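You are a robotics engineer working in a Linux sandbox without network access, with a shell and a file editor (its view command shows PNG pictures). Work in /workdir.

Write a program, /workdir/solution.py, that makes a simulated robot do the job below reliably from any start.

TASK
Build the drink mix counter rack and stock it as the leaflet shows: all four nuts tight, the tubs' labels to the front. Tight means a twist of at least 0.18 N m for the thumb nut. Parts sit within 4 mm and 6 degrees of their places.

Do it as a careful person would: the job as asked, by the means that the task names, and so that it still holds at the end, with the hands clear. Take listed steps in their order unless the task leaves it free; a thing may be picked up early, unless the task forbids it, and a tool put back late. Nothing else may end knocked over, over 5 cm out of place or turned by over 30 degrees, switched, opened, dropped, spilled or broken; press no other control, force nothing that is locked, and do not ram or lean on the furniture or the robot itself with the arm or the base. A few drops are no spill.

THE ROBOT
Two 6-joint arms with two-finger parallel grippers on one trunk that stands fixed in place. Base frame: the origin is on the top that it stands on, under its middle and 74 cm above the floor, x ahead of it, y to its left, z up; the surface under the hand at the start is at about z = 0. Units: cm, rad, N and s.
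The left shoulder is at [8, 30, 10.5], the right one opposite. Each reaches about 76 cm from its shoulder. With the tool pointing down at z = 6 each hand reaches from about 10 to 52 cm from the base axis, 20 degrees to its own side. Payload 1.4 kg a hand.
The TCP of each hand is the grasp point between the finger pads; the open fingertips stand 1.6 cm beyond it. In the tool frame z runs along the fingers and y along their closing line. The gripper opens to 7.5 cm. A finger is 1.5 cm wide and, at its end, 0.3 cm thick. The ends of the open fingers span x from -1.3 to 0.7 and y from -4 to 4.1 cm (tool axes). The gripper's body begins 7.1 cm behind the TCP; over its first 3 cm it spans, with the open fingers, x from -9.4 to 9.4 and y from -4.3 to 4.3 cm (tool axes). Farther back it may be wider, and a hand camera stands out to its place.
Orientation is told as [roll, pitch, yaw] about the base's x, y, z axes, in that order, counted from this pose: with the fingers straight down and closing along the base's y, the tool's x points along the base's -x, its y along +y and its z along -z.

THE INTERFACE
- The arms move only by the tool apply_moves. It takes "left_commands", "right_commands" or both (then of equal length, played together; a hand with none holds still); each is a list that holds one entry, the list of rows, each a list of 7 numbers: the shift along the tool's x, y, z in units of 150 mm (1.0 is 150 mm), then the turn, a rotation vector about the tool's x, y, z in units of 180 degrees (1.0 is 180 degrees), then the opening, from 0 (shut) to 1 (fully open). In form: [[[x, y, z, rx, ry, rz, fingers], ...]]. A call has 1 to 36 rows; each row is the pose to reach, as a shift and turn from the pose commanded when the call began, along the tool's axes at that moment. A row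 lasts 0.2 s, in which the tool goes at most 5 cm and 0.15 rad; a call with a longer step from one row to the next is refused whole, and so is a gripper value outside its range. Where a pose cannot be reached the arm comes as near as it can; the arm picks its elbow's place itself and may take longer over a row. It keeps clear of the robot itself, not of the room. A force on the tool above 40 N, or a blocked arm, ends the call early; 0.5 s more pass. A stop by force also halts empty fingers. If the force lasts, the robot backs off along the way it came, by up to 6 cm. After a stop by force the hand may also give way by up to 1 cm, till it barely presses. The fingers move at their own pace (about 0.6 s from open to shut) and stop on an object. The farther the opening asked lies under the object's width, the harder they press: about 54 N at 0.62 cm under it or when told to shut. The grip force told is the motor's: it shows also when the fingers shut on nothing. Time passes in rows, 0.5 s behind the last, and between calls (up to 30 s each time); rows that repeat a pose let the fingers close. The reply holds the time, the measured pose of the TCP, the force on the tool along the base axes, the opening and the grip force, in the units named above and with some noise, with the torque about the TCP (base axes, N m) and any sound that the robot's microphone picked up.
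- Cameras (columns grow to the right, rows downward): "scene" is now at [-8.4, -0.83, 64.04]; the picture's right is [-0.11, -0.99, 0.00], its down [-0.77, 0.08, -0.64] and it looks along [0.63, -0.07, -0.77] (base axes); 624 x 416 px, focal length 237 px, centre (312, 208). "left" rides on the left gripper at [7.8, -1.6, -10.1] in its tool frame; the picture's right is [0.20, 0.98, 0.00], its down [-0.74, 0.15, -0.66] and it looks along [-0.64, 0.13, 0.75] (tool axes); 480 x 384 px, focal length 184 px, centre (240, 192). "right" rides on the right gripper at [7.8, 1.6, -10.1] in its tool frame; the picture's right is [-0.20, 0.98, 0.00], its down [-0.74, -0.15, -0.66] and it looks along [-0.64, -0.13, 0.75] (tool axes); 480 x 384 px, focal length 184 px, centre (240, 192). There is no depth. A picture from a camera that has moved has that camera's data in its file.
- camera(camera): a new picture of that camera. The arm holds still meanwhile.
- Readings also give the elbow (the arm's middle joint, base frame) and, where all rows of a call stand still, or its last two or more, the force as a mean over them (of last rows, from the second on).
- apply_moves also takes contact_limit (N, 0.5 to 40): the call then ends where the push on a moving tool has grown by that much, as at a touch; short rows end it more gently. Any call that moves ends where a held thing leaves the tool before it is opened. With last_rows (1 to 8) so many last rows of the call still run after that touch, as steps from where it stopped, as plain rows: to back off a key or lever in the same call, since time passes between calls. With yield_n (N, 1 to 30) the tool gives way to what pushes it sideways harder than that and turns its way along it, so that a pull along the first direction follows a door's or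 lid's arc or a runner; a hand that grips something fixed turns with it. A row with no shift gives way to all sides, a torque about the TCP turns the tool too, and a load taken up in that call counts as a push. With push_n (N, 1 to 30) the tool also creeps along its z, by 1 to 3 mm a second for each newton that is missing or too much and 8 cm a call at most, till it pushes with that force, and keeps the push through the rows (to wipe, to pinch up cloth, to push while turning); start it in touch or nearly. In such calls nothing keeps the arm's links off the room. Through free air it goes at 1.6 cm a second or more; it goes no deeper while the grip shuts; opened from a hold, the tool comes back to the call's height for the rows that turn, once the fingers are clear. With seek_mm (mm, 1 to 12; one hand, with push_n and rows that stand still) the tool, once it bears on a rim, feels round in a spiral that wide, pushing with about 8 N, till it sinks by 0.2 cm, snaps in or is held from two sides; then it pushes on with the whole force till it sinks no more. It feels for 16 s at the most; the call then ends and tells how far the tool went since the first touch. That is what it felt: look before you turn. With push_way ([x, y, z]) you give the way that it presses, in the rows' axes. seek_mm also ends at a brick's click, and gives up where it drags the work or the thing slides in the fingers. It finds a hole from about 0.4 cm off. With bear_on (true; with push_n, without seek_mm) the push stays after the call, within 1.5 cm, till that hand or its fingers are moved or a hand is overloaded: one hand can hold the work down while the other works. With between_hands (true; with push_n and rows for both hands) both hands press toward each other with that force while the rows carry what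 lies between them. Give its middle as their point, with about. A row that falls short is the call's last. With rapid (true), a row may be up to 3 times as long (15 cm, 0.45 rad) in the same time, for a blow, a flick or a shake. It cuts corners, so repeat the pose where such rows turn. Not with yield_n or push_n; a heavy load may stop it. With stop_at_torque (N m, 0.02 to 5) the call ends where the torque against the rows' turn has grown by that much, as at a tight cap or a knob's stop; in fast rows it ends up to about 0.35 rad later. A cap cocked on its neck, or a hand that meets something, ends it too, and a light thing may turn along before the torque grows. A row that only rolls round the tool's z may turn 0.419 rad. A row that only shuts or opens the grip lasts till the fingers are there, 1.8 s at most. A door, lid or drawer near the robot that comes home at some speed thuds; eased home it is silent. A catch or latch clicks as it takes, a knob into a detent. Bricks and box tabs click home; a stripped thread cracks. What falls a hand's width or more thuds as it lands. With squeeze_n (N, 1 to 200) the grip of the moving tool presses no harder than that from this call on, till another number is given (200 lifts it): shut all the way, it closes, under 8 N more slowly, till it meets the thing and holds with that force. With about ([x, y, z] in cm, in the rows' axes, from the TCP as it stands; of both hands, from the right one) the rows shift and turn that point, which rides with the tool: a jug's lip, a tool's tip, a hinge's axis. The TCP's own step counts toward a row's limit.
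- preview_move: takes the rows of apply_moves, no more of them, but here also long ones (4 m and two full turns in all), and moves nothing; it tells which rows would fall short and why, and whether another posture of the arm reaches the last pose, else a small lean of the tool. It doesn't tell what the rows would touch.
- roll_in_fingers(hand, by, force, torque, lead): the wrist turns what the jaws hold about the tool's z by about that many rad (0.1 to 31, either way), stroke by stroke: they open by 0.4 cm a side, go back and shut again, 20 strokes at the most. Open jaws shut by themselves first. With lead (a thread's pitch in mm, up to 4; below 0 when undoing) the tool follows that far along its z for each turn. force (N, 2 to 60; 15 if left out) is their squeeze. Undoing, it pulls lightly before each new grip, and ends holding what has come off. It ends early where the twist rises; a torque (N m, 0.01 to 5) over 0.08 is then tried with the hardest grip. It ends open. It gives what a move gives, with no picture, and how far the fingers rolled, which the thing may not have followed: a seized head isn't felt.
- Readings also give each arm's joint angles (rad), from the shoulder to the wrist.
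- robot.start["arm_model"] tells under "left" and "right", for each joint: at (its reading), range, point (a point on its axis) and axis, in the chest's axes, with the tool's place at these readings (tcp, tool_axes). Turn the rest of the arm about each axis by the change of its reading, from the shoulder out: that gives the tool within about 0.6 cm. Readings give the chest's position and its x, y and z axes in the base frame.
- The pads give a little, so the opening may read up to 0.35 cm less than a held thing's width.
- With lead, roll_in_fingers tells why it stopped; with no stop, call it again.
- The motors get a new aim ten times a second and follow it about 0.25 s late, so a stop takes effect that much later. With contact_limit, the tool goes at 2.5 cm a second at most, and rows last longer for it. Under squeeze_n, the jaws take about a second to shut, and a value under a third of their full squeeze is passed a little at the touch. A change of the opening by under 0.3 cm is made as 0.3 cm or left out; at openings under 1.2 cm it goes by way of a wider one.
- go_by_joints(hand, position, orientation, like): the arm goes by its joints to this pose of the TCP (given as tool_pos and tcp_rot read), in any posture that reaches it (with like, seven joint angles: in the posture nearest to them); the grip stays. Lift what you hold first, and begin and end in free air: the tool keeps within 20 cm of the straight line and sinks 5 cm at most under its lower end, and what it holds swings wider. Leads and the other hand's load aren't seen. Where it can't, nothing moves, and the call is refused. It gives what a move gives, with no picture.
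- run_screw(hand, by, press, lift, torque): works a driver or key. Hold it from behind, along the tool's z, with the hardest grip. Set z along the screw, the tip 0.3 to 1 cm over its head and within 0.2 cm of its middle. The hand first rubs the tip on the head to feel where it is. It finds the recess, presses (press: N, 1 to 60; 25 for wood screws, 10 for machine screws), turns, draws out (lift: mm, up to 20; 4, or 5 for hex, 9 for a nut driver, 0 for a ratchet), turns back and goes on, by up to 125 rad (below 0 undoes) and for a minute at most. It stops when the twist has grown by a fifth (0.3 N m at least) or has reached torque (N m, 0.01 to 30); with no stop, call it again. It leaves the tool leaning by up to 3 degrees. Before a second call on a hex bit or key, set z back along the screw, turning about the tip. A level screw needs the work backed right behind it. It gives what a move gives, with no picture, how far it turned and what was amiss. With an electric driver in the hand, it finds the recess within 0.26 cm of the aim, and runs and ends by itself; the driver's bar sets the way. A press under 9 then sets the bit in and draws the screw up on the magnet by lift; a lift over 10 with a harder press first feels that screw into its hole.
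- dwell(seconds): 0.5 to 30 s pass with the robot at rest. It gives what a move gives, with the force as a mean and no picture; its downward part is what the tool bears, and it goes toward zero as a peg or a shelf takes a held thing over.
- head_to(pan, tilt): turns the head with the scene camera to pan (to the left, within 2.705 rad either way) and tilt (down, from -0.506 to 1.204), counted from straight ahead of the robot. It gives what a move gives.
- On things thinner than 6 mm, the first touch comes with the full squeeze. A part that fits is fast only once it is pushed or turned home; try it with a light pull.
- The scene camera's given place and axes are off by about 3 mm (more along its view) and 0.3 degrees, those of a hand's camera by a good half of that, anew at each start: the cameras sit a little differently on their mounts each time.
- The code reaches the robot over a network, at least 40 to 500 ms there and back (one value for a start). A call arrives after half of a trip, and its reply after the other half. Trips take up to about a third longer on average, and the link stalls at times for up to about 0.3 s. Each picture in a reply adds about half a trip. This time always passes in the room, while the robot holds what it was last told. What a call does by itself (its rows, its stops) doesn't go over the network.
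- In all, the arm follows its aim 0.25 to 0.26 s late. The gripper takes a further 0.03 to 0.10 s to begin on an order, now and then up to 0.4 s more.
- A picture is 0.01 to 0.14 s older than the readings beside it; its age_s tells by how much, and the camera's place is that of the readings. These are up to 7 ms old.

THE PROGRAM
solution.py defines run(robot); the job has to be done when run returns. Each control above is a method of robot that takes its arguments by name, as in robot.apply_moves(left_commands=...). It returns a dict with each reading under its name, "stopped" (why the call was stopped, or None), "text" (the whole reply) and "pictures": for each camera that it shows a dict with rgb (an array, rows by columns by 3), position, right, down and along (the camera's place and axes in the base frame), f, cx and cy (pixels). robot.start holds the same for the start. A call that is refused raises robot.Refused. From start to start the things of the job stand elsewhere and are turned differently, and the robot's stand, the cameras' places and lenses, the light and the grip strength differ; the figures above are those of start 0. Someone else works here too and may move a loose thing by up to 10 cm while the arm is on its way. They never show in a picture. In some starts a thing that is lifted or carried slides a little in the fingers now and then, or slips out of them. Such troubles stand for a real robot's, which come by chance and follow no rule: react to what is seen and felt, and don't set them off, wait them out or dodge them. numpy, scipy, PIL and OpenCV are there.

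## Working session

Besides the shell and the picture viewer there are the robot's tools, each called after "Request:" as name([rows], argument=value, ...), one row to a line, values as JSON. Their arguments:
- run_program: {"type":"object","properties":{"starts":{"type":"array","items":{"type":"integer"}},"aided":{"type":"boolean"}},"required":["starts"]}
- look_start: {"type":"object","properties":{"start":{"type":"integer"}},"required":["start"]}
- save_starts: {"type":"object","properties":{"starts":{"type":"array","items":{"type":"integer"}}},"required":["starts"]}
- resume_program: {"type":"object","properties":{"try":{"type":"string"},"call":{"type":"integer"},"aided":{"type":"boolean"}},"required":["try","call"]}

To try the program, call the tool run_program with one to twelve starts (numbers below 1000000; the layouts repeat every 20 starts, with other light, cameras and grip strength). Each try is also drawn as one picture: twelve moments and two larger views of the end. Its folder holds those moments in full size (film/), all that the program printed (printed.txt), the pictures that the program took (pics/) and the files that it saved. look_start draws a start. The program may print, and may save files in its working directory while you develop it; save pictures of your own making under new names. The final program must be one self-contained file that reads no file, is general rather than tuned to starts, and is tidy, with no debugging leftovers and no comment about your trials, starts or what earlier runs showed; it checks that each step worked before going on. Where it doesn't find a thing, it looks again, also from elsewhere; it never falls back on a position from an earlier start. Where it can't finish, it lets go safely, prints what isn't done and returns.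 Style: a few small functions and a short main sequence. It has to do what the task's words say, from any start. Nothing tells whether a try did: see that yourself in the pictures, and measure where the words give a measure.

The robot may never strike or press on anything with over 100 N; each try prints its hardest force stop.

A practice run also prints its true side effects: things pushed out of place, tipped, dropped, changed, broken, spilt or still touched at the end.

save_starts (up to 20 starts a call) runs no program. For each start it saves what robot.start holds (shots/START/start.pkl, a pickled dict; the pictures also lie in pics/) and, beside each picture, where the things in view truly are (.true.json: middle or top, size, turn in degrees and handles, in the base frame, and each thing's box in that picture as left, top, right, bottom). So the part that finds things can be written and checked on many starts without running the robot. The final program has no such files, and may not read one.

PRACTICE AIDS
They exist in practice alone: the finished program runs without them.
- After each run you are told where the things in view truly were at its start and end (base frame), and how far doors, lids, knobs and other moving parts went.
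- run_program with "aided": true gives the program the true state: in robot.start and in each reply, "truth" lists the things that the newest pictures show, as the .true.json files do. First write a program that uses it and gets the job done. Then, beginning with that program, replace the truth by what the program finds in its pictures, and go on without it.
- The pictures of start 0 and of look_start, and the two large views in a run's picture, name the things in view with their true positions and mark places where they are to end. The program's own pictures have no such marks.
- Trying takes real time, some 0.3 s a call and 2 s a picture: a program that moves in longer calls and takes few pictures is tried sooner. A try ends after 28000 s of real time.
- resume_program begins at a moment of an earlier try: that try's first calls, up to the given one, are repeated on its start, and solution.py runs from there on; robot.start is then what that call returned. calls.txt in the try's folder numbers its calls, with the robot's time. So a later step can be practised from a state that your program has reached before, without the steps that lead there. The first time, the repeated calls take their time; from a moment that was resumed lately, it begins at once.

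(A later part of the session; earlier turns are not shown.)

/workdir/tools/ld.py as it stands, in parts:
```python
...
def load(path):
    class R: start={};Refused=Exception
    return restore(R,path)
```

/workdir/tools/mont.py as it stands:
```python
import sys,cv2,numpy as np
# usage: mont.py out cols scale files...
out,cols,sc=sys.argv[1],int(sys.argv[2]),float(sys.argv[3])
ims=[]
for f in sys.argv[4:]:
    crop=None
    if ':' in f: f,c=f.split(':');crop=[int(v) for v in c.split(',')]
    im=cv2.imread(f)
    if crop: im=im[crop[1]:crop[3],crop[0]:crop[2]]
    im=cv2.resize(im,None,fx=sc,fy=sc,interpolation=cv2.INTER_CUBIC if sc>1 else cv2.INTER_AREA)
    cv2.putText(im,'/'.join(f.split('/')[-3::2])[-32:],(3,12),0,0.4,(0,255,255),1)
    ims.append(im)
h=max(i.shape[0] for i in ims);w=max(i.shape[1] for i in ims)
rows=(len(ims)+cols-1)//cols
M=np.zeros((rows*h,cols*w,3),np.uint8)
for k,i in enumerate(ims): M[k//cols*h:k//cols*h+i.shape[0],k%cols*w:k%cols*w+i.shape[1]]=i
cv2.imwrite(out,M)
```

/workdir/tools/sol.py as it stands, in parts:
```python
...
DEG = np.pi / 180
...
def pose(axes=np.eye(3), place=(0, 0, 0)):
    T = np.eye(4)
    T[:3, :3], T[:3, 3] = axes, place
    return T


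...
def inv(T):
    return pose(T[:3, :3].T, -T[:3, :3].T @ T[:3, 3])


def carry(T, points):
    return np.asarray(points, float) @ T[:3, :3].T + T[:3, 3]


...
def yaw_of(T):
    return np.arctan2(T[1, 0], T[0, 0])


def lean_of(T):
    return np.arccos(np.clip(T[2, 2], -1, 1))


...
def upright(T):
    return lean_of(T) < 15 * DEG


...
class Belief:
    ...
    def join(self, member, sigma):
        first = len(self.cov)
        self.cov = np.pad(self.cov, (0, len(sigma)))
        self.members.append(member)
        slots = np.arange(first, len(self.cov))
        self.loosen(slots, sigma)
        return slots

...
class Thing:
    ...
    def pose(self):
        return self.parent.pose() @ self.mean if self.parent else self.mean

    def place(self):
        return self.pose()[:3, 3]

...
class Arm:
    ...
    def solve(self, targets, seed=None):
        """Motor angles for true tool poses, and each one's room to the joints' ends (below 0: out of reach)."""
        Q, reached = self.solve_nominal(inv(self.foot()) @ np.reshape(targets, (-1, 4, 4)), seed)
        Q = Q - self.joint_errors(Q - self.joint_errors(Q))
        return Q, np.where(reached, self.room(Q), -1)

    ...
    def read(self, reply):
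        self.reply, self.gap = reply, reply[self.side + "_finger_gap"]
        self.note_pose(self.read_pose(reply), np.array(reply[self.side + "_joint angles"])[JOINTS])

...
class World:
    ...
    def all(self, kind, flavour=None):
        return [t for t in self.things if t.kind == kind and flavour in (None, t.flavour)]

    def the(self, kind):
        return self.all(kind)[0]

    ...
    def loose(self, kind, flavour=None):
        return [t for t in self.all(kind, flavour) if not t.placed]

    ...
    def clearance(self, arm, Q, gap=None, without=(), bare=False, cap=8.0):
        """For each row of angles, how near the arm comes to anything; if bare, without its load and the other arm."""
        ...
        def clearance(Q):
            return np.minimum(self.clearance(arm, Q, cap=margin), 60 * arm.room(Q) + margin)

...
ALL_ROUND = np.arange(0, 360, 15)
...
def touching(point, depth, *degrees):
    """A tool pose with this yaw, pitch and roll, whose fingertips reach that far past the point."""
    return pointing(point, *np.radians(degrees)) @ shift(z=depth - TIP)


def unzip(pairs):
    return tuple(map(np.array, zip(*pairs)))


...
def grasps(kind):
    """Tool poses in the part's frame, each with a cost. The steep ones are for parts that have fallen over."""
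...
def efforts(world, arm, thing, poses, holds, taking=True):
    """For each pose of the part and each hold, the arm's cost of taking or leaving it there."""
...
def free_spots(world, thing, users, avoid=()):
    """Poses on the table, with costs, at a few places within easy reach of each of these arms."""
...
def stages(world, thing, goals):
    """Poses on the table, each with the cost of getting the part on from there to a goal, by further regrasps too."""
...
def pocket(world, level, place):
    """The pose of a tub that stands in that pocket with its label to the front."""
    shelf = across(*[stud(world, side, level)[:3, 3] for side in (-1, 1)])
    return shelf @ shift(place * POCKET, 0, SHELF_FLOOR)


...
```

```bash
cd /workdir && cat src/c_arm.py
```

```text
# ---------------------------------------------------------------- the arms

JOINTS = [0, 1, 3, 4, 5, 6]
FRICTION = np.array([0.2, 0.45, 0.35, 0.25, 0.3, 0.25]) * DEG
FULL_GAP, TIP, LIMBS = 7.5, 1.6, 14
OUT_OF_REACH = "out of reach"
FINGER_HULL = np.array([(x, y, TIP + 0.05) for x in (-0.6, 0.6) for y in (0, 0.3)]
                       + [(x, y, z) for x, z in ((0.8, -6), (0.8, -7), (-8, -6), (-8, -7)) for y in (0, 2.2)])
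BODY_HULL = np.array([(x, y, z) for x in (-10.3, 0.9) for y in (-5.8, 5.8) for z in (-6.3, -10)] + [(2, 0, -12.5)])
# A finger is a blade that widens toward the tool's -x. Rows of balls: z, their centres' ends in x, count, radius.
FINGER_BALLS = np.array([(x, 0.7 * r - 0.05, z, r) for z, ends, count, r in (
    (1.27, (-0.3, 0.3), 2, 0.33), (0.45, (-1, 0.3), 3, 0.42), (-0.6, (-1.8, 0.2), 3, 0.55), (-1.8, (-2.7, 0), 3, 0.7),
    (-3.3, (-4, -0.2), 3, 0.95), (-5.1, (-6.2, -0.5), 4, 1.2), (-6.6, (-9.2, -0.6), 5, 1.3))
    for x in np.linspace(*ends, count)])
BODY_BALLS = np.array([(x, y, -8.6, 1.7) for x in (-8.6, -6, -3.4, -0.8) for y in (-2.7, 0, 2.7)]
                      + [(-4.4, 0, z, 3.1) for z in (-11, -14, -17)] + [(-8.7, 0, -10.8, 1.8)]
                      + [(x, 0, -11.7, 1.3) for x in (0, 2, 4, 6)])
TRUNK = Shape([[(4.5, 7.5), (y - 9.6, y + 9.6), (0, 4.2)] for y in (-30, 30)],
              rounds=[(-0.2, 0, 3.7, 0, 3.7), (0, 0, 2.2, 0, 65)], spacing=20)


def ball_gaps(some, others):
    """For each row, the least distance between two sets of balls."""
    a, b = np.float32(some[..., :3]), np.float32(others[..., :3]).transpose(0, 2, 1)
    squares = (a * a).sum(2, keepdims=True) + (b * b).sum(1, keepdims=True) - 2 * a @ b
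    return ((np.sqrt(abs(squares)) - np.float32(others[:, None, :, 3])).min(2) - some[..., 3]).min(1)


class Arm:
    """An arm's kinematics, its calibration and its moves.

    The calibration is: the twists of its foot and of its camera's mount, and for each joint an offset, sag by
    gravity's torque, play taken up by gravity, play taken up by the last motion, and a passing remainder.
    """
    FOOT, MOUNT, TERMS, PASSING = slice(0, 6), slice(6, 12), slice(12, 42), slice(36, 42)
    REMAINDER = np.array([0.06, 0.04, 0.04, 0.08, 0.08, 0.1]) * DEG

    def __init__(self, robot, belief, side):
        self.robot, self.belief, self.side, self.sign = robot, belief, side, 1 if side == "left" else -1
        start = robot.start
        model, chest = start["arm_model"][side], pose(np.array(start["chest axes"]).T, start["chest position"])
        self.home, self.limits = np.array(model["at"])[JOINTS], np.array(model["range"])[JOINTS]
        self.pivots = carry(chest, model["point"])[JOINTS]
        self.axes = np.array(model["axis"])[JOINTS] @ chest[:3, :3].T
        self.axes /= norm(self.axes, axis=1)[:, None]
        self.screws = np.zeros((6, 4, 4))
        for screw, axis, pivot in zip(self.screws, self.axes, self.pivots):
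            screw[:3, :3], screw[:3, 3] = cross_matrix(axis), np.cross(pivot, axis)
        self.tool = chest @ pose(Rotation.from_matrix(np.array(model["tool_axes"]).T).as_matrix(), model["tcp"])
        self.lens = Lens(start["pictures"][side])
        self.mount = inv(self.read_pose(start)) @ given_pose(start["pictures"][side])
        self.mean = np.zeros(42)
        self.slots = belief.join(self, np.r_[
            spread((1.2, 0.8, 0.5), (0.6, 0.8, 0.3)), spread(0.18, 0.2), np.array([1, 1, 1.2, 2.5, 2, 4]) * DEG,
            np.array([0, 0.1, 0.15, 0.8, 1, 0]) * DEG, np.array([0, 0, 0, 0.15, 0.15, 0]) * DEG,
            np.array([0.1, 0.02, 0.02, 0.03, 0.04, 0.06]) * DEG, self.REMAINDER])
        self.q, self.lead, self.drift, self.friction = self.home, np.zeros(6), np.zeros(6), FRICTION
        self.opening, self.held = FULL_GAP, None
        self.read(start)

    # kinematics

    def links(self, Q):
        """For each row of joint angles, how each link has moved from home."""
        angle = (np.atleast_2d(Q) - self.home)[..., None, None]
        moves = np.eye(4) + np.sin(angle) * self.screws + (1 - np.cos(angle)) * (self.screws @ self.screws)
        for k in range(1, 6):
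            moves[:, k] = moves[:, k - 1] @ moves[:, k]
        return moves

    def nominal(self, Q):
        return self.links(Q)[:, 5] @ self.tool

    def joint_lines(self, moves):
        turned = moves[..., :3, :3]
        return ((turned @ self.pivots[..., None])[..., 0] + moves[..., :3, 3], (turned @ self.axes[..., None])[..., 0])

    def error_terms(self, Q, drift=0.0):
        """What the joints' five kinds of error are proportional to."""
        moves = self.links(Q)
        points, axes = self.joint_lines(moves)
        masses = np.stack([(points[:, 1] + points[:, 2]) / 2, (points[:, 2] + points[:, 3]) / 2, points[:, 3],
                           points[:, 4], (moves[:, 5] @ self.tool @ [0, 0, -10, 1])[:, :3]], 1)
        borne = np.triu(np.ones((6, 5)), -1) * [1.3, 1.0, 0.4, 0.4, 0.7]
        levers = borne @ masses - borne.sum(1)[:, None] * points
        torque = (np.cross(levers, [0, 0, -0.098]) * axes).sum(2)
        ones = np.ones_like(torque)
        return np.stack([ones, torque, np.tanh(torque / 0.1), ones * drift, ones], 1)

    def joint_errors(self, Q, drift=0.0):
        return (self.error_terms(Q, drift) * self.mean[self.TERMS].reshape(5, 6)).sum(1)

    def foot(self):
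        at = shift(*self.pivots[0])
        return at @ from_twist(self.mean[self.FOOT]) @ inv(at)

    def true_links(self, Q, drift=0.0):
        return self.foot() @ self.links(Q + self.joint_errors(Q, drift))

    def poses(self, Q, drift=0.0):
        return self.true_links(np.atleast_2d(Q), drift)[:, 5] @ self.tool

    def pose(self):
        return self.poses(self.q, self.drift)[0]

    def jacobian(self):
        J = np.zeros((6, 42))
        points, axes = self.joint_lines(self.true_links(self.q, self.drift))
        by_joint = np.r_[np.cross(points[0], axes[0]).T, axes[0].T]
        J[:, self.FOOT] = adjoint(self.foot() @ shift(*self.pivots[0]))
        J[:, self.TERMS] = np.tile(by_joint, 5) * self.error_terms(self.q, self.drift).ravel()
        whole = np.zeros((6, len(self.belief.cov)))
        whole[:, self.slots] = J
        return whole

    def true_mount(self):
        return self.mount @ from_twist(self.mean[self.MOUNT])

    def camera_pose(self):
        return self.pose() @ self.true_mount()

    def camera_jacobian(self):
        J = self.jacobian()
        J[:, self.slots[self.MOUNT]] = adjoint(self.camera_pose())
        return J

    def nudge(self, change):
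        self.mean = self.mean + change

    def solve_nominal(self, targets, seed=None):
        """Joint angles for the nominal arm, and whether they reach the targets."""
        if seed is None:
            wrist = targets[:, :2, 3] - 17 * targets[:, :2, 2] - self.pivots[0, :2]
            bearing = np.arctan2(wrist[:, 1], wrist[:, 0])
            Q = np.tile([0, 0.3, 1.5, 1.0, np.pi / 2, 0], (len(targets), 1))
            Q[:, 0] = bearing * self.axes[0, 2]
            Q[:, 5] = wrap(np.arctan2(-targets[:, 0, 1], targets[:, 1, 1]) - bearing) * self.sign
        else:
            Q = np.tile(seed, (len(targets), 1))
        for _ in range(18):
            moves = self.links(Q)
            T, (points, axes) = moves[:, 5] @ self.tool, self.joint_lines(moves)
            miss = np.c_[targets[:, :3, 3] - T[:, :3, 3],
                         15 * Rotation.from_matrix(targets[:, :3, :3] @ T[:, :3, :3].transpose(0, 2, 1)).as_rotvec()]
            if abs(miss).max() < 1e-4:
                break
            J = np.concatenate([np.cross(axes, T[:, None, :3, 3] - points), 15 * axes], 2)
            step = np.linalg.solve(J @ J.transpose(0, 2, 1) + 0.05 * np.eye(6), J @ miss[..., None])[..., 0]
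            Q = Q + step / np.maximum(1, abs(step).max(1, keepdims=True) / 0.5)
        return wrap(Q), abs(miss).max(1) < 0.02

    def solve(self, targets, seed=None):
        """Motor angles for true tool poses, and each one's room to the joints' ends (below 0: out of reach)."""
        Q, reached = self.solve_nominal(inv(self.foot()) @ np.reshape(targets, (-1, 4, 4)), seed)
        Q = Q - self.joint_errors(Q - self.joint_errors(Q))
        return Q, np.where(reached, self.room(Q), -1)

    def room(self, Q):
        """How far the joints are from their ends, and from postures that are stretched or lean back too far."""
        Q = np.atleast_2d(Q)
        low, high = self.limits.T + [[0, 0, 0.5, 0, 0.42, 0], [0, 0, 0, 0, -0.42, 0]]
        wrist = self.joint_lines(self.links(Q * [0, 1, 1, 1, 1, 1]))[0][:, 3, 0] - self.pivots[0, 0]
        return np.minimum(np.minimum(Q - low, high - Q).min(1), wrist / 20)

    def bearing(self, place):
        return np.arctan2(place[1] - self.pivots[0, 1], place[0] - self.pivots[0, 0])

    def lifted(self, T, up, tip):
        """The tool pose raised by `up` and tipped away from the shoulder, which gives the wrist more room."""
        bearing = turn(z=self.bearing(T[:3, 3]))
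        return shift(*T[:3, 3] + [0, 0, up]) @ bearing @ turn(y=-tip) @ inv(bearing) @ pose(T[:3, :3])

    def raised(self, q):
        """Some motor angles that lift the hand from these."""
        T = self.poses(q)[0]
        Q, room = self.solve([self.lifted(T, up, tip * up) for up in (3, 6, 10, 15) for tip in (0, 0.02, 0.045)], q)
        return Q[room > 0]

    def parked(self):
        return self.ahead(self.sign * 97 * DEG, 42, 29, 55 * DEG)

    def is_parked(self):
        return self.miss(self.parked()) < 8

    def ahead(self, bearing, reach, height, pitch):
        """A pose in the arm's own plane."""
        place = self.pivots[0, :2] + reach * np.array([np.cos(bearing), np.sin(bearing)])
        return pointing((*place, height), bearing, pitch)

    def balls(self, Q, gap):
        """Balls (x, y, z, radius) that stand for the arm, for each row of angles. The fingers' come last."""
        moves = self.true_links(np.atleast_2d(Q))
        points, axes = self.joint_lines(moves)
        shoulder, elbow, wrist, motor = points[:, 1], points[:, 2], points[:, 3], points[:, 4]
        forearm = elbow + moves[:, 2, :3, :3] @ self.forearm_offset()
        limbs = [(shoulder + t * (elbow - shoulder), 4.2) for t in (0, 0.25, 0.5, 0.75)] + [(elbow, 5.5)]
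        limbs += [(forearm + t * (wrist - forearm), 4.0) for t in (0, 0.2, 0.4, 0.6, 0.8, 1)]
        out = axes[:, 4] * self.sign
        limbs += [(motor + 0.5 * out, 3.3), (motor + 2.8 * out, 3.8), ((motor + wrist) / 2 + 1.7 * out, 2.7)]
        fingers = FINGER_BALLS + [0, gap / 2, 0, 0]
        hand = np.r_[BODY_BALLS, [(*carry(self.mount, (0, 0, -1.2)), 1.9)], fingers, fingers * [1, -1, 1, 1]]
        T = moves[:, 5] @ self.tool
        centres = np.concatenate([np.stack([p for p, _ in limbs], 1),
                                  hand[:, :3] @ T[:, :3, :3].transpose(0, 2, 1) + T[:, None, :3, 3]], 1)
        radii = np.r_[[r for _, r in limbs], hand[:, 3]]
        return np.concatenate([centres, np.broadcast_to(radii[:, None], (len(T), len(radii), 1))], 2)

    def own_gaps(self, Q, balls):
        """For each row, about how far the balls are from where the robot refuses to go, going by its readings."""
        as_read = balls[:, 5:, :3] + (self.nominal(Q) - self.poses(Q))[:, None, :3, 3]
        gaps = TRUNK.distance(as_read.reshape(-1, 3)).reshape(len(Q), -1) - balls[:, 5:, 3]
        return np.minimum(gaps.min(1) - 1.6, ball_gaps(balls[:, LIMBS:], balls[:, :5]) - 0.8)

    def is_let(self, T, gap):
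        """Whether the robot lets the tool come to this pose, and a little farther. Near its body, it is asked."""
        Q = self.solve([T @ shift(z=-8), T @ shift(z=0.6)])[0]
        if self.own_gaps(Q, self.balls(Q, gap))[1] > 1.5:
            return True
        rows = [[*row[:6], gap / FULL_GAP] for row in self.rows([*np.linspace(self.q, Q[0], 10), Q[1]])]
        text = self.robot.preview_move(**{self.side + "_commands": [rows]})["text"]
        return not ("robot's body" in text and "no clear posture" in text)

    def forearm_offset(self):
        """The forearm begins 6 cm beside the elbow's axis."""
        along = self.pivots[3] - self.pivots[2]
        return carry(turn(*self.axes[2] * -76 * DEG), 6 * along / norm(along))

    def hulls(self, gap):
        """The gripper as its own camera sees it."""
        finger = FINGER_HULL + [0, gap / 2, 0]
        return [carry(inv(self.true_mount()), hull) for hull in (finger, finger * [1, -1, 1], BODY_HULL)]

    def view(self, picture):
        self.note_pose(given_pose(picture) @ inv(self.mount), self.q)
        return View(picture, self, self.hulls(self.gap))

    # readings

    def read_pose(self, reply):
        axes = Rotation.from_euler("xyz", reply[self.side + "_tcp_rot"]).as_matrix()
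        return pose(axes, reply[self.side + "_tool_pos"]) @ DOWN

    def read(self, reply):
        self.reply, self.gap = reply, reply[self.side + "_finger_gap"]
        self.note_pose(self.read_pose(reply), np.array(reply[self.side + "_joint angles"])[JOINTS])

    def note_pose(self, T, seed):
        q = self.solve_nominal(T[None], seed)[0][0]
        went, self.q = q - self.q, q
        self.lead = self.lead - went
        self.drift = np.clip(self.drift + went / (0.1 * DEG), -1, 1)
        keep = np.exp(-0.02 - abs(went).max() / 0.1)
        self.mean = np.r_[self.mean[:36], self.mean[self.PASSING] * keep]
        self.belief.loosen(self.slots[self.PASSING], self.REMAINDER * np.sqrt(1 - keep ** 2), keep)

    # moves

    def rows(self, aims):
        origin = inv(self.nominal(self.q + self.lead)[0])
        return [[*map(float, to_twist(origin @ T) / ([15] * 3 + [np.pi] * 3)), self.opening / FULL_GAP]
                for T in self.nominal(aims)]

    def send(self, aims, **options):
        return move({self: aims}, **options)

    def follow(self, path, free=True, **options):
        """Goes through the motor angles of the path, a row each, leading each joint by its friction."""
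        aims, start, last, lead = [], self.q, self.q, self.lead
        for q in path:
            going = abs(q - last) > 0.025 * DEG
            lead = np.where(going, np.sign(q - last) * self.friction, lead)
            last = np.where(going, q, last)
            aims.append(last + lead)
        for rows in np.array_split(np.array(aims), (len(aims) + 29) // 30):
            stopped = self.send(rows, **options)
            if stopped:
                return stopped
        if free:
            behind = np.clip(np.sign(lead) * (last - self.q), -0.5 * DEG, 0.5 * DEG) * (abs(last - start) > DEG)
            self.lead, self.friction = lead, np.clip(self.friction + 0.08 * behind, 0.1 * DEG, 1.0 * DEG)
        return None

    def travel(self, corners, speed):
        """Goes along straight lines in joint space at `speed` cm a row, gently stopping at each corner."""
        path = []
        for start, end in zip([self.q, *corners], corners):
            T = self.nominal(np.linspace(start, end, 30))
            turns = (Rotation.from_matrix(T[:-1, :3, :3]).inv() * Rotation.from_matrix(T[1:, :3, :3])).magnitude()
            effort = np.r_[0, np.cumsum(np.maximum(norm(np.diff(T[:, :3, 3], axis=0), axis=1) / speed, turns / 0.115))]
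            count = int(effort[-1]) + 3
            pace = np.minimum(1, np.minimum(np.arange(1, count + 1), np.arange(count, 0, -1)) / 2.5)
            parts = np.interp(np.cumsum(pace) / pace.sum() * effort[-1], effort, np.linspace(0, 1, 30))
            path += [*(start + np.outer(parts, end - start)), end]
        return self.follow(path)

    def along(self, poses):
        """Motor angles for a chain of true poses that begins near the present one."""
        Q, room = self.solve(np.r_[[self.pose()], poses], None if len(poses) > 12 else self.q)
        if room[-1] < -0.03:
            raise Trouble(f"the {self.side} hand cannot reach that far")
        return Q[1:] + (self.q - Q[0])

    def line(self, target, step=1.0, turn_step=0.1):
        """Motor angles along the straight way to a true pose."""
        here = self.pose()
        way = to_twist(inv(here) @ target)
        count = int(max(norm(way[:3]) / step, norm(way[3:]) / turn_step)) + 1
        return self.along([between(here, target, k / count) for k in range(1, count + 1)])

    def slide(self, target, step=1.0, **options):
        stopped = self.follow(self.line(target, step), **options)
        if stopped:
            raise Trouble(f"the {self.side} hand was stopped: {stopped}")

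    def advance(self, target):
        """Goes slowly toward a pose that may be blocked. The soft joints keep the push gentle."""
        self.slide(target, 0.4, free=False)

    def miss(self, target, lever=8.0):
        way = to_twist(inv(self.pose()) @ target)
        return np.hypot(norm(way[:3]), lever * norm(way[3:]))

    def settle(self, target, within=0.06, lever=8.0):
        """Corrects the pose till it is that near to the target, or three times."""
        for _ in range(3):
            if self.miss(target, lever) > within:
                self.slide(target)

    def grip(self, gap, force=200):
        self.opening = min(gap, FULL_GAP)
        self.send([self.q + self.lead], squeeze_n=force)


def move(aims, **options):
    """One call in which each arm gets a row for each of its sets of angles. Returns why it was stopped, or None."""
    jump = max(abs(rows[0] - arm.q - arm.lead).max() for arm, rows in aims.items())
    aims = {arm: np.r_[np.linspace(arm.q + arm.lead, rows[0], int(jump / 0.03) + 2)[1:-1][:36 - len(rows)], rows]
            if jump > 0.05 else np.array(rows) for arm, rows in aims.items()}
    robot, short = next(iter(aims)).robot, False
    reply = robot.apply_moves(**{arm.side + "_commands": [arm.rows(rows)] for arm, rows in aims.items()}, **options)
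    for arm, rows in aims.items():
        arm.lead = rows[-1] - arm.q
        arm.read(reply)
        if reply["stopped"] or "push_n" in options or OUT_OF_REACH in reply["text"]:
            short |= abs(arm.lead).max() > 3 * DEG
            arm.lead = np.zeros(6)
    return reply["stopped"] or (OUT_OF_REACH if short and OUT_OF_REACH in reply["text"] else None)
```

```bash
cd /workdir && cat tools/ld.py tools/t34.py; cat src/i_nuts.py; tail -22 runs/042_start128/dev.txt | cut -c1-200
```

```text
import sys,pickle,time,glob
exec(open('/workdir/tools/sol.py').read())
World.__init__=globals().get('_World_init',World.__init__)
def load(path):
    class R: start={};Refused=Exception
    return restore(R,path)
exec(open('/workdir/tools/ld.py').read())
def diag(w,things,goals):
    h,c=unzip(grasps(things[0].kind))
    f=lambda e:''.join('#' if x<np.inf else '.' for x in e)
    for goal in goals: print('goal',goal[:3,3],[f(efforts(w,a,things[0],[goal],h,False)[0]) for a in w.arms])
    for t in things: print(t,t.place(),round(yaw_of(t.pose())/DEG),[f(efforts(w,a,t,[t.pose()],h)[0]) for a in w.arms])
    print([(str(t),t.place()[:2].round().tolist()) for t in w.things if not t.parent],w.right_end,w.left_end)
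if __name__=='__main__':
  w=load('/tmp/dry/state_dry10.pkl'); H=across(*[stud(w,s,'upper')[:3,3] for s in (-1,1)]); diag(w,w.loose('shelf'),[H,H@turn(z=np.pi)])
  print([(T[:2,3].round().tolist(),round(yaw_of(T)/DEG)) for T,c in free_spots(w,w.loose('shelf')[0],w.arms)][::2])


# ---------------------------------------------------------------- the nuts

ON_STUD = spread((0.05, 0.05, 0.2), (1, 1, 0.1))
LOOSE_GAP, THREAD, TWIST = GRIPS["nut"].most + 0.8, 0.1, 0.36


def set_nut(world, side, level):
    """Puts a nut over the stud, and returns it."""
    def way(height, yaw):
        return shift(*stud(world, side, level)[:3, 3]) @ planar(0, 0, yaw, STUD + height)

    _, nut, arm, _, goal = pick(world, world.loose("nut"), [(way(-0.8, yaw * DEG), 0) for yaw in ALL_ROUND])
    way = functools.partial(way, yaw=yaw_of(goal))
    carry_over(world, arm, nut, lambda: way(0), 0)
    enter(world, arm, nut, way, (0, 0, 0), 0.9, 0.55)
    leave(world, arm, nut, way(-0.75), ON_STUD)
    return nut


def nut_tool(foot, yaw, tips=0.65):
    """The tool round the stud with this foot, its tips that high above the shelf."""
    return touching(foot + [0, 0, SHELF_FLOOR + tips], 0, yaw / DEG, 0)


def free_turn(world, arm, nut, foot):
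    """The widest range of yaws in which the hand can work the nut on the stud with this foot."""
    yaws = arm.bearing(foot) + np.arange(-120, 121, 5) * DEG
    good, daring = np.ones(len(yaws), bool), min(0.5, 0.1 * world.troubles)
    for tips in (0.65, 2.2):
        Q, room = arm.solve([nut_tool(foot, yaw, tips) for yaw in yaws])
        good &= (room > 0.02) & (world.clearance(arm, Q, LOOSE_GAP, [nut], bare=True) > 0.25 - daring)
        good &= world.gaps(arm.balls(Q, LOOSE_GAP)[:, 3:], [t for t in world.things if t.kind != "frame"]) > 0.9 - daring
    runs = np.flatnonzero(np.diff(np.r_[0, good, 0])).reshape(-1, 2)
    first, last = max(runs, key=lambda run: run[1] - run[0], default=(0, 1))
    return yaws[first], yaws[last - 1]


def stroke(arm, foot, high, low, pace):
    """Grips the nut and turns it from the high yaw to the low one, pressing lightly, then opens and goes back.
    Returns how far it turned, and whether the twist ended it."""
    arm.opening = 0
    stopped = arm.follow([arm.q, *arm.line(nut_tool(foot, low, 0.45), 1, pace)], False,
                         rapid=pace > 0.14, stop_at_torque=TWIST)
    gap, miss = arm.gap, norm(arm.pose()[:2, 3] - foot[:2])
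    went = wrap(high - yaw_of(arm.pose() @ DOWN))
    log("   stroke", round(went / DEG), stopped and stopped[:60], gap, round(miss, 2), arm.reply[arm.side + "_torque"])
    if abs(gap - GRIPS["nut"].most) > 0.4 or miss > 0.9:
        raise Trouble("the fingers lost a nut while turning it")
    arm.opening = LOOSE_GAP
    arm.follow([arm.q, *arm.line(nut_tool(foot, high), 1, 0.27)], rapid=True)
    return went, "torque" in (stopped or "")


def fit_nut(world, side, level):
    """Runs a nut down its stud, till it sits on the shelf and twice withstands the twist."""
    def foot():
        return stud(world, side, level)[:3, 3]

    def height():
        nut.loosen(spread((0.02, 0.02, 0.15), 0.1))
        if not shows(world, arm, nut):
            raise Trouble("a nut does not show on its stud")
        log("   height", round(nut.place()[2] - foot()[2] - SHELF_FLOOR, 2))
        return nut.place()[2] - foot()[2] - SHELF_FLOOR

    nut = world.at("nut", stud(world, side, level))
    if not nut or not nut.placed:
        nut = set_nut(world, side, level)
    elif world.troubles:
        nut.loosen(ON_STUD)
        inspect(world, nut)
    ranges = {arm: free_turn(world, arm, nut, foot()) for arm in world.arms}
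    arm = max(ranges, key=lambda arm: np.ptp(ranges[arm]))
    low, high = ranges[arm]
    if high - low < (30 - 3 * world.troubles) * DEG:
        raise Trouble("neither hand can turn a nut")
    world.work_with(arm).grip(LOOSE_GAP)
    reach(world, arm, *[nut_tool(foot(), high, tips) for tips in (3, 2.3)])
    height()
    arm.settle(nut_tool(foot(), high, 2.3), 0.2)
    arm.advance(nut_tool(foot(), high))
    turns, firm = 0, 0
    while firm < 2:
        above, until = height(), turns + 1.4
        while turns < until and firm < 2:
            arm.settle(nut_tool(foot(), high), 0.35)
            near = above - (turns + 1.4 - until) * THREAD < 0.12
            went, twisted = stroke(arm, foot(), high, low, 0.1 if near or firm else 0.27)
            turns, firm = turns + max(went / (2 * np.pi), 0.05), firm + 1 if twisted and (not firm or went < 0.8) else twisted
        if turns > 11:
            raise Trouble("a nut does not come tight")
    if height() > 0.15:
        raise Trouble("a nut jams above the shelf")
    back_off(world, arm)
[1115 1994s] recover
[1115 1994s]    plan inf staging inf None
[1115 1994s]    plan inf None
[1115 1994s] make_room orange tub@[ 40.66 -28.92   2.22]
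[1115 1994s] TROUBLE stock neither hand can take a orange tub to its place 
[1115 1994s] recover
[1115 1994s]    plan inf staging inf None
[1115 1994s]    plan inf None
[1115 1994s] make_room orange tub@[ 40.66 -28.92   2.22]
[1115 1994s] TROUBLE stock neither hand can take a orange tub to its place 
[1115 1994s] recover
[1115 1994s]    plan inf staging inf None
[1115 1994s]    plan inf None
[1115 1994s] make_room orange tub@[ 40.66 -28.92   2.22]
[1115 1994s] TROUBLE stock neither hand can take a orange tub to its place 
[1115 1994s] recover
[1115 1994s]    plan inf staging inf None
[1115 1994s]    plan inf None
[1115 1994s] make_room orange tub@[ 40.66 -28.92   2.22]
[1115 1994s] TROUBLE stock neither hand can take a orange tub to its place 
[1115 1994s] CHECKPOINT fail
[1115 1994s] STEP withdraw
```

```bash
cd /workdir && cat > tools/t60.py <<'E'
exec(open('/workdir/tools/ld.py').read())
w=load('/workdir/runs/042_start128/state_fail.pkl')
tub=[t for t in w.all('tub') if not upright(t.pose())][0]
T=tub.pose(); print(T, 'axis bearing', np.degrees(np.arctan2(T[1,2],T[0,2])))
print([(str(t),t.place()[:2].round().tolist()) for t in w.things if not t.parent],w.right_end,w.left_end)
h,c=unzip(grasps('tub'))
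for a in w.arms:
    e=efforts(w,a,tub,[T],h)[0].reshape(24,-1)
    print(a.side,[(ALL_ROUND[i],-60+10*j,round(e[i,j],1)) for i,j in zip(*np.nonzero(e<np.inf))])
t0=time.time(); sp=free_spots(w,tub,w.arms); print(len(sp),sorted({(tuple(P[:2,3].round()),round(lean_of(P)/DEG)) for P,_ in sp}))
goal=pocket(w,'lower',-1)
st=stages(w,tub,[(goal,0)]); print(len(st),time.time()-t0)
import collections
print(collections.Counter((tuple(P[:2,3].round()),round(lean_of(P)/DEG)) for P,_ in st))
E
python tools/t60.py
```

```text
[[ -0.07  -0.65   0.76  40.66]
 [  0.02   0.76   0.65 -28.92]
 [ -1.     0.06  -0.04   2.22]
 [  0.     0.     0.     1.  ]] axis bearing 40.81624374641277
[('base', [24.0, -8.0]), ('holder', [37.0, 14.0]), ('orange tub', [41.0, -29.0])] -50.78201594411449 41
left []
right []
576 [((np.float64(10.0), np.float64(9.0)), 0), ((np.float64(10.0), np.float64(9.0)), 89), ((np.float64(20.0), np.float64(13.0)), 0), ((np.float64(20.0), np.float64(13.0)), 89), ((np.float64(26.0), np.float64(33.0)), 0), ((np.float64(26.0), np.float64(33.0)), 89), ((np.float64(30.0), np.float64(-39.0)), 0), ((np.float64(30.0), np.float64(-39.0)), 89), ((np.float64(30.0), np.float64(-31.0)), 0), ((np.float64(30.0), np.float64(-31.0)), 89), ((np.float64(32.0), np.float64(29.0)), 0), ((np.float64(32.0), np.float64(29.0)), 89), ((np.float64(36.0), np.float64(-35.0)), 0), ((np.float64(36.0), np.float64(-35.0)), 89), ((np.float64(36.0), np.float64(35.0)), 0), ((np.float64(36.0), np.float64(35.0)), 89), ((np.float64(40.0), np.float64(-29.0)), 0), ((np.float64(40.0), np.float64(-29.0)), 89), ((np.float64(40.0), np.float64(-21.0)), 0), ((np.float64(40.0), np.float64(-21.0)), 89), ((np.float64(40.0), np.float64(29.0)), 0), ((np.float64(40.0), np.float64(29.0)), 89), ((np.float64(42.0), np.float64(-39.0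)), 0), ((np.float64(42.0), np.float64(-39.0)), 89)]
439 2.1506400108337402
Counter({((np.float64(40.0), np.float64(29.0)), 0): 24, ((np.float64(32.0), np.float64(29.0)), 0): 24, ((np.float64(20.0), np.float64(13.0)), 0): 24, ((np.float64(10.0), np.float64(9.0)), 0): 24, ((np.float64(26.0), np.float64(33.0)), 0): 24, ((np.float64(36.0), np.float64(35.0)), 0): 24, ((np.float64(40.0), np.float64(-29.0)), 0): 24, ((np.float64(36.0), np.float64(-35.0)), 0): 24, ((np.float64(40.0), np.float64(-21.0)), 0): 24, ((np.float64(42.0), np.float64(-39.0)), 0): 24, ((np.float64(30.0), np.float64(-31.0)), 0): 24, ((np.float64(30.0), np.float64(-39.0)), 0): 24, ((np.float64(32.0), np.float64(29.0)), 89): 16, ((np.float64(30.0), np.float64(-31.0)), 89): 16, ((np.float64(40.0), np.float64(-29.0)), 89): 15, ((np.float64(20.0), np.float64(13.0)), 89): 13, ((np.float64(36.0), np.float64(35.0)), 89): 13, ((np.float64(10.0), np.float64(9.0)), 89): 12, ((np.float64(26.0), np.float64(33.0)), 89): 12, ((np.float64(30.0), np.float64(-39.0)), 89): 12, ((np.float64(40.0), np.float64(29.0)), 89): 11, ((np.float64(36.0), np.float64(-35.0)), 89): 11, ((np.float64(40.0), np.float64(-21.0)), 89): 10, ((np.float64(42.0), np.float64(-39.0)), 89): 10})
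```

```bash
cd /workdir && cat > tools/t61.py <<'E'
exec(open('/workdir/tools/ld.py').read())
w=load('/workdir/runs/042_start123/state_fail.pkl')
nut=w.loose('nut')[0]; T=nut.pose(); print(T, lean_of(T)/DEG,'axis bearing', np.degrees(np.arctan2(T[1,2],T[0,2])))
H=w.the('holder').pose(); print('holder',H[:3,3],yaw_of(H)/DEG,'nut in holder',carry(inv(H),carry(T,nut.shape.centre)))
c=carry(T,nut.shape.centre)
a=w.left
for pitch in (0,15,30,45,60):
  for roll in (-15,0,15):
    tools=np.array([touching(c,0.4,y,pitch,roll) for y in range(-120,121,15)])
    Q,room=a.solve(tools); cl=w.clearance(a,Q,3.75,[nut],bare=True,cap=1.0)
    print(pitch,f'{roll:3d}',' '.join(f'{x:4.1f}' if r>0.01 else '   .' for x,r in zip(cl,room)))
E
python tools/t61.py; grep -n "256s" -A22 runs/042_start123/dev.txt | cut -c1-150 | head -40
```

```text
[[ 0.25  0.81  0.53 32.43]
 [-0.94  0.33 -0.06  9.17]
 [-0.22 -0.48  0.85  0.27]
 [ 0.    0.    0.    1.  ]] 32.304948093818126 axis bearing -6.250419840741068
holder [43.09  7.05  0.  ] -96.94572798994827 nut in holder [ -0.82 -10.44   0.88]
0 -15 -0.6 -0.6 -0.6 -0.8 -0.7 -0.6 -1.2 -1.3 -1.3 -1.3 -1.0 -1.7 -1.7 -1.3    .    .    .
0   0 -2.0 -1.2 -0.6 -0.4 -0.5 -0.4 -0.4 -0.4 -1.0 -1.4 -1.5 -0.8 -1.1 -1.1    .    .    .
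0  15 -3.0 -2.2 -1.5 -1.7 -0.7 -1.3 -1.3 -1.3 -1.5 -2.0 -1.3 -1.5 -1.3 -1.4    .    .    .
15 -15 -0.7 -0.8 -0.7 -0.7 -1.1 -1.3 -1.3 -1.3 -1.4 -1.8 -1.5 -1.5 -1.6    .    .    .    .
15   0 -1.9 -1.3 -0.6 -0.5 -0.5 -1.0 -0.8 -0.7 -2.2 -1.7 -1.2 -1.2 -0.7 -1.0    .    .    .
15  15 -2.1 -2.3 -2.7 -3.3 -3.0 -2.2 -1.5 -2.1 -1.5 -1.5 -0.9 -0.7 -0.7 -0.7    .    .    .
30 -15 -0.8 -0.8 -1.0 -1.1 -1.2 -1.2 -1.4 -1.4 -1.3 -1.9 -3.4 -2.1 -3.2    .    .    .    .
30   0 -1.5 -1.2 -0.8 -1.3 -1.5 -1.4 -1.1 -2.2 -2.1 -3.4 -2.7 -1.9 -1.6    .    .    .    .
30  15 -1.3 -1.8 -1.9 -1.9 -2.7 -3.1 -3.3 -2.4 -1.5 -1.5 -1.7 -0.9 -0.8    .    .    .    .
45 -15 -1.6 -1.4 -1.2 -1.1 -1.1 -1.3 -1.0 -1.1 -2.2 -2.5 -2.3 -2.6    .    .    .    .    .
45   0 -1.4 -1.2 -1.4 -1.1 -1.1 -1.1 -1.6 -3.2 -2.2 -3.3 -2.5 -2.0    .    .    .    .    .
45  15 -1.4 -1.0 -1.2 -1.4 -1.6 -2.0 -2.3 -2.5 -2.2 -1.8 -1.9 -1.3    .    .    .    .    .
60 -15 -1.8 -1.6 -1.6 -1.6 -1.6 -1.6 -1.6 -1.6 -2.0 -2.9 -3.3    .    .    .    .    .    .
60   0 -2.1 -2.1 -2.1 -2.1 -2.1 -2.1 -2.1 -2.3 -2.6 -3.1 -2.8    .    .    .    .    .    .
60  15    . -2.6 -2.6 -2.6 -2.6 -2.6 -2.6 -2.9 -2.9 -2.8 -3.5 -2.8    .    .    .    .    .
89:[98 256s]   CALL apply_moves {} stopped in row 17 (left hand): the held thing left the tool; the commanded pose is now the measured one [-0.5, -1.4
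90:[98 256s]   TEXT stopped in row 17 (left hand): the held thing left the tool; the commanded pose is now the measured one
91:[98 256s] TROUBLE set_base the left arm was stopped on its way: stopped in row 17 (left hand): the held thing left the tool; the commanded pose is 
92:[98 256s] recover
93-[99 257s] find_again nut@[30.32 21.54  3.48]
94-[99 257s] stands_in_slot nut@[30.32 21.54  3.48]
95-[99 257s]   -> False
96-[99 257s] search_near 16 True
97-[101 260s]   o30 left d0.04,0.06 fit 780/780  
98-[101 260s] search nut@[30.3  21.55  3.48] 16
99-[101 260s]   -> True
100-[101 260s] search_near True 17
101-[103 263s]   o31 left d0.04,0.05 fit 217/217  
102-[103 263s] search nut@[34.27 23.75  1.46]
103-[103 263s]   -> True
104-[103 263s] choose_site
105-[103 263s]    plan site [ 20.  -3. -90.] 60 7.0 3.1 0 True
106-[103 263s]   -> [20.   -3.   -1.57]
107-[103 263s] drag base@[ 28.32 -18.7    0.01]
108-[103 263s] close_in left base@[ 28.32 -18.7    0.01]
109-[106 279s]   o32 left d0.07,0.12 fit 643/643 base:159:0.84 base[-0.19  0.4   0.02] y0 t0.1/0 base[-0.19  0.4   0.02] y0 t0.1/0
110-[108 281s]   o33 left d0.02,0.05 fit 456/456 base:149:0.81 base[-0.19  0.4   0.02] y0 t0.1/0 base[-0.19  0.4   0.02] y0 t0.1/0
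111-[111 285s] close_in right base@[ 28.31 -18.7    0.02]
112-[114 291s]   o34 right d0.02,0.11 fit 655/655 base:154:0.84 base[-0.19  0.4   0.02] y0 t0.1/0 base[-0.19  0.4   0.02] y0 t0.1/0
113-[116 293s]   o35 right d0.01,0.08 fit 498/498 base:131:0.84 base[-0.18  0.4   0.02] y0 t0.1/0 base[-0.18  0.4   0.02] y0 t0.1/0
114-[116 293s] search shelf@[ 32.99 -46.86  -0.01] 13
```

```bash
cd /workdir && grep -n "nut" runs/042_start123/dev.txt | grep -v "stroke\|height\| o[0-9]" | cut -c1-130 | head -70 | awk 'NR<45 || NR>62'; ls runs/042_start123/film
```

```text
24:[6 18s] search nut@[0. 0. 0.]
26:[6 18s] search nut@[0. 0. 0.]
28:[6 18s] search nut@[0. 0. 0.]
30:[6 18s] search nut@[0. 0. 0.]
55:[43 141s] move_on_table nut@[22.7  -1.59  0.  ] right
56:[45 154s] close_in right nut@[22.7  -1.59  0.  ]
57:[49 164s] search nut@[22.7  -1.59  0.  ] 2
62:[58 174s] carry_over right nut@[22.75 -1.56  2.14]
68:[63 187s] let_go right nut@[ 15.91 -47.81  -0.07]
70:[66 190s] move_on_table nut@[12.72 -1.46  0.01] right
71:[66 190s] close_in right nut@[12.72 -1.46  0.01]
72:[69 198s] search nut@[12.72 -1.46  0.01] 2
77:[76 206s] carry_over right nut@[12.77 -1.48  2.26]
79:[81 219s] let_go right nut@[ 10.09 -49.88   0.  ]
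81:[84 222s] move_on_table nut@[20.29  5.01  0.  ] left
82:[85 228s] close_in left nut@[20.29  5.01  0.  ]
83:[89 240s] search nut@[20.29  5.01  0.  ] 2
88:[96 248s] carry_over left nut@[20.42  5.33  2.14]
93:[99 257s] find_again nut@[30.32 21.54  3.48]
94:[99 257s] stands_in_slot nut@[30.32 21.54  3.48]
98:[101 260s] search nut@[30.3  21.55  3.48] 16
102:[103 263s] search nut@[34.27 23.75  1.46]
245:[284 566s] STEP fit_nut 1 lower
246:[284 566s] set_nut 1 lower
248:[286 578s] close_in right nut@[ 15.86 -47.87  -0.01]
249:[289 585s] search nut@[ 15.86 -47.87  -0.01] 2
254:[296 593s] carry_over right nut@[ 15.92 -47.7    2.39] 0
256:[299 602s] enter right nut@[ 15.68 -13.86   8.84]
265:[314 614s] let_go right nut@[ 15.69 -13.78   5.46] base@[20.25 -3.15  0.06]
315:[388 779s] STEP fit_nut -1 lower
316:[388 779s] set_nut -1 lower
318:[390 792s] close_in left nut@[22.08 16.46  0.01]
319:[394 802s] search nut@[22.08 16.46  0.01] 2
324:[401 810s] carry_over left nut@[21.72 16.71  2.28] 0
326:[404 819s] enter left nut@[15.83  7.35  8.85]
331:[409 824s] let_go left nut@[15.73  7.46  5.6 ] base@[20.25 -3.14  0.06]
373:[474 990s] STEP fit_nut 1 upper
374:[474 990s] set_nut 1 upper
376:[474 990s] close_in right nut@[ 10.1  -49.85   0.01]
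377:[479 1008s] search nut@[ 10.1  -49.85   0.01] 2
382:[486 1015s] carry_over right nut@[ 10.07 -49.41   2.21] 0
384:[490 1031s] enter right nut@[ 23.14 -14.06  15.28]
393:[503 1042s] let_go right nut@[ 23.19 -13.76  12.37] base@[20.26 -3.14  0.06]
463:[616 1261s] STEP fit_nut -1 upper
507:[662 1371s] search nut@[32.43  9.17  0.27]
511:[662 1371s] make_room nut@[32.43  9.17  0.27]
512:[662 1371s] TROUBLE fit_nut neither hand can take a nut to its place 
514:[662 1371s] set_nut -1 upper
517:[662 1371s] make_room nut@[32.43  9.17  0.27]
518:[662 1371s] TROUBLE fit_nut neither hand can take a nut to its place 
520:[662 1371s] set_nut -1 upper
523:[662 1371s] make_room nut@[32.43  9.17  0.27]
00_0s.png
01_46s.png
02_84s.png
03_141s.png
04_227s.png
05_328s.png
06_508s.png
07_658s.png
08_815s.png
09_1008s.png
10_1178s.png
11_1414s.png
```

```bash
cd /workdir && sed -n 463,506p runs/042_start123/dev.txt | cut -c1-150; python tools/mont.py /tmp/m.jpg 2 1 runs/042_start123/film/11_1414s.png
```

```text
[616 1261s] STEP fit_nut -1 upper
[616 1261s] set_nut -1 upper
[616 1261s]    plan inf staging 9.46 ('left', array([34.  , 24.13,  1.5 ]), 180)
[616 1261s] move_on_table nut@[34.32 23.75  1.45] left
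[618 1282s] close_in left nut@[34.32 23.75  1.45]
[622 1293s] search nut@[34.32 23.75  1.45] 2
[622 1293s]   -> True
[623 1293s]   o142 left d0.03,0.14 fit 378/378 nut:64:0.83 nut[-0.11  0.43 -0.02] y-113 t177.5/180 base[-0.12  0.36  0.05] y-0 t0.2/0
[625 1296s]   o143 left d0.03,0.16 fit 235/256 nut:63:0.83 nut[-0.11  0.45 -0.03] y-113 t177.9/180 base[-0.12  0.35  0.05] y-0 t0.2/0
[630 1301s]   o144 left d0.03,0.13 fit 226/226 nut:43:0.81 nut[-0.1   0.47 -0.07] y-113 t177.8/179 base[-0.12  0.35  0.05] y-0 t0.2/0
[630 1301s] carry_over left nut@[34.11 23.75  3.68]
[632 1308s]   o145 left d0.00,0.00 fit 43/43 nut:43:0.79 nut[-0.1   0.5  -0.11] y-113 t179.2/178 base[-0.12  0.35  0.05] y-0 t0.2/0
[634 1310s] let_go left nut@[34.07 24.15  1.42]
[636 1313s] find_again nut@[34.07 24.16  1.42]
[636 1313s] stands_in_slot nut@[34.07 24.16  1.42]
[636 1313s]   -> False
[636 1313s] search_near 16 True
[638 1316s]   o146 left d0.00,0.00 fit 0/1  
[638 1316s] search nut@[34.07 24.16  1.42] 16
[638 1316s]   -> True
[638 1316s] search_near True 17
[640 1319s]   o147 left d0.04,0.11 fit 45/45  
[640 1319s] search nut@[34.3  24.26  0.12]
[640 1319s]   -> True
[640 1319s]    plan inf staging 6.1 ('left', array([34.  , 24.13,  1.6 ]), 104)
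[640 1319s] move_on_table nut@[34.17 24.09  1.5 ] left
[640 1319s] close_in left nut@[34.17 24.09  1.5 ]
[643 1334s] search nut@[34.17 24.09  1.5 ] 2
[643 1334s]   -> True
[644 1334s]   o148 left d0.01,0.05 fit 124/124 nut:52:0.85 nut[-0.32  0.43 -0.08] y-120 t178.0/180 base[-0.12  0.36  0.06] y-0 t0.2/0
[646 1336s]   o149 left d0.01,0.02 fit 52/106 holder:54:0.00 nut:52:0.81 nut[-0.33  0.42 -0.09] y-120 t178.0/180 base[-0.12  0.36  0.06] y-0 t0.2/0
[650 1341s]   o150 left d0.00,0.01 fit 33/90 holder:57:0.00 nut:33:0.85 nut[-0.28  0.46 -0.1 ] y-118 t178.1/180 base[-0.12  0.36  0.06] y-0 t0.2/0
[650 1341s] carry_over left nut@[33.84 23.87  3.45]
[653 1350s]   o151 left d0.00,0.00 fit 33/53 nut:33:1.00 nut[0.04 0.74 0.06] y-155 t104.3/104 base[-0.12  0.36  0.06] y-0 t0.2/0
[655 1353s] let_go left nut@[34.06 24.08  1.58]
[657 1356s] find_again nut@[34.05 24.13  1.57]
[657 1356s] stands_in_slot nut@[34.05 24.13  1.57]
[657 1356s]   -> False
[657 1356s] search_near 16 True
[659 1361s]   o152 left d0.03,0.08 fit 306/400 frame:94:0.13 
[659 1361s] search nut@[34.05 24.13  1.56] 16
[659 1361s]   -> True
[659 1361s] search_near True 17
[662 1371s]   o153 left d0.01,0.07 fit 406/575 base:81:0.43 nut:53:0.11 
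```

```bash
cd /workdir && python tools/mont.py /tmp/m.jpg 2 0.7 runs/042_start123/o150.jpg runs/042_start123/o151.jpg runs/042_start123/o152.jpg runs/042_start123/o153.jpg
```

```text
(no output)
```

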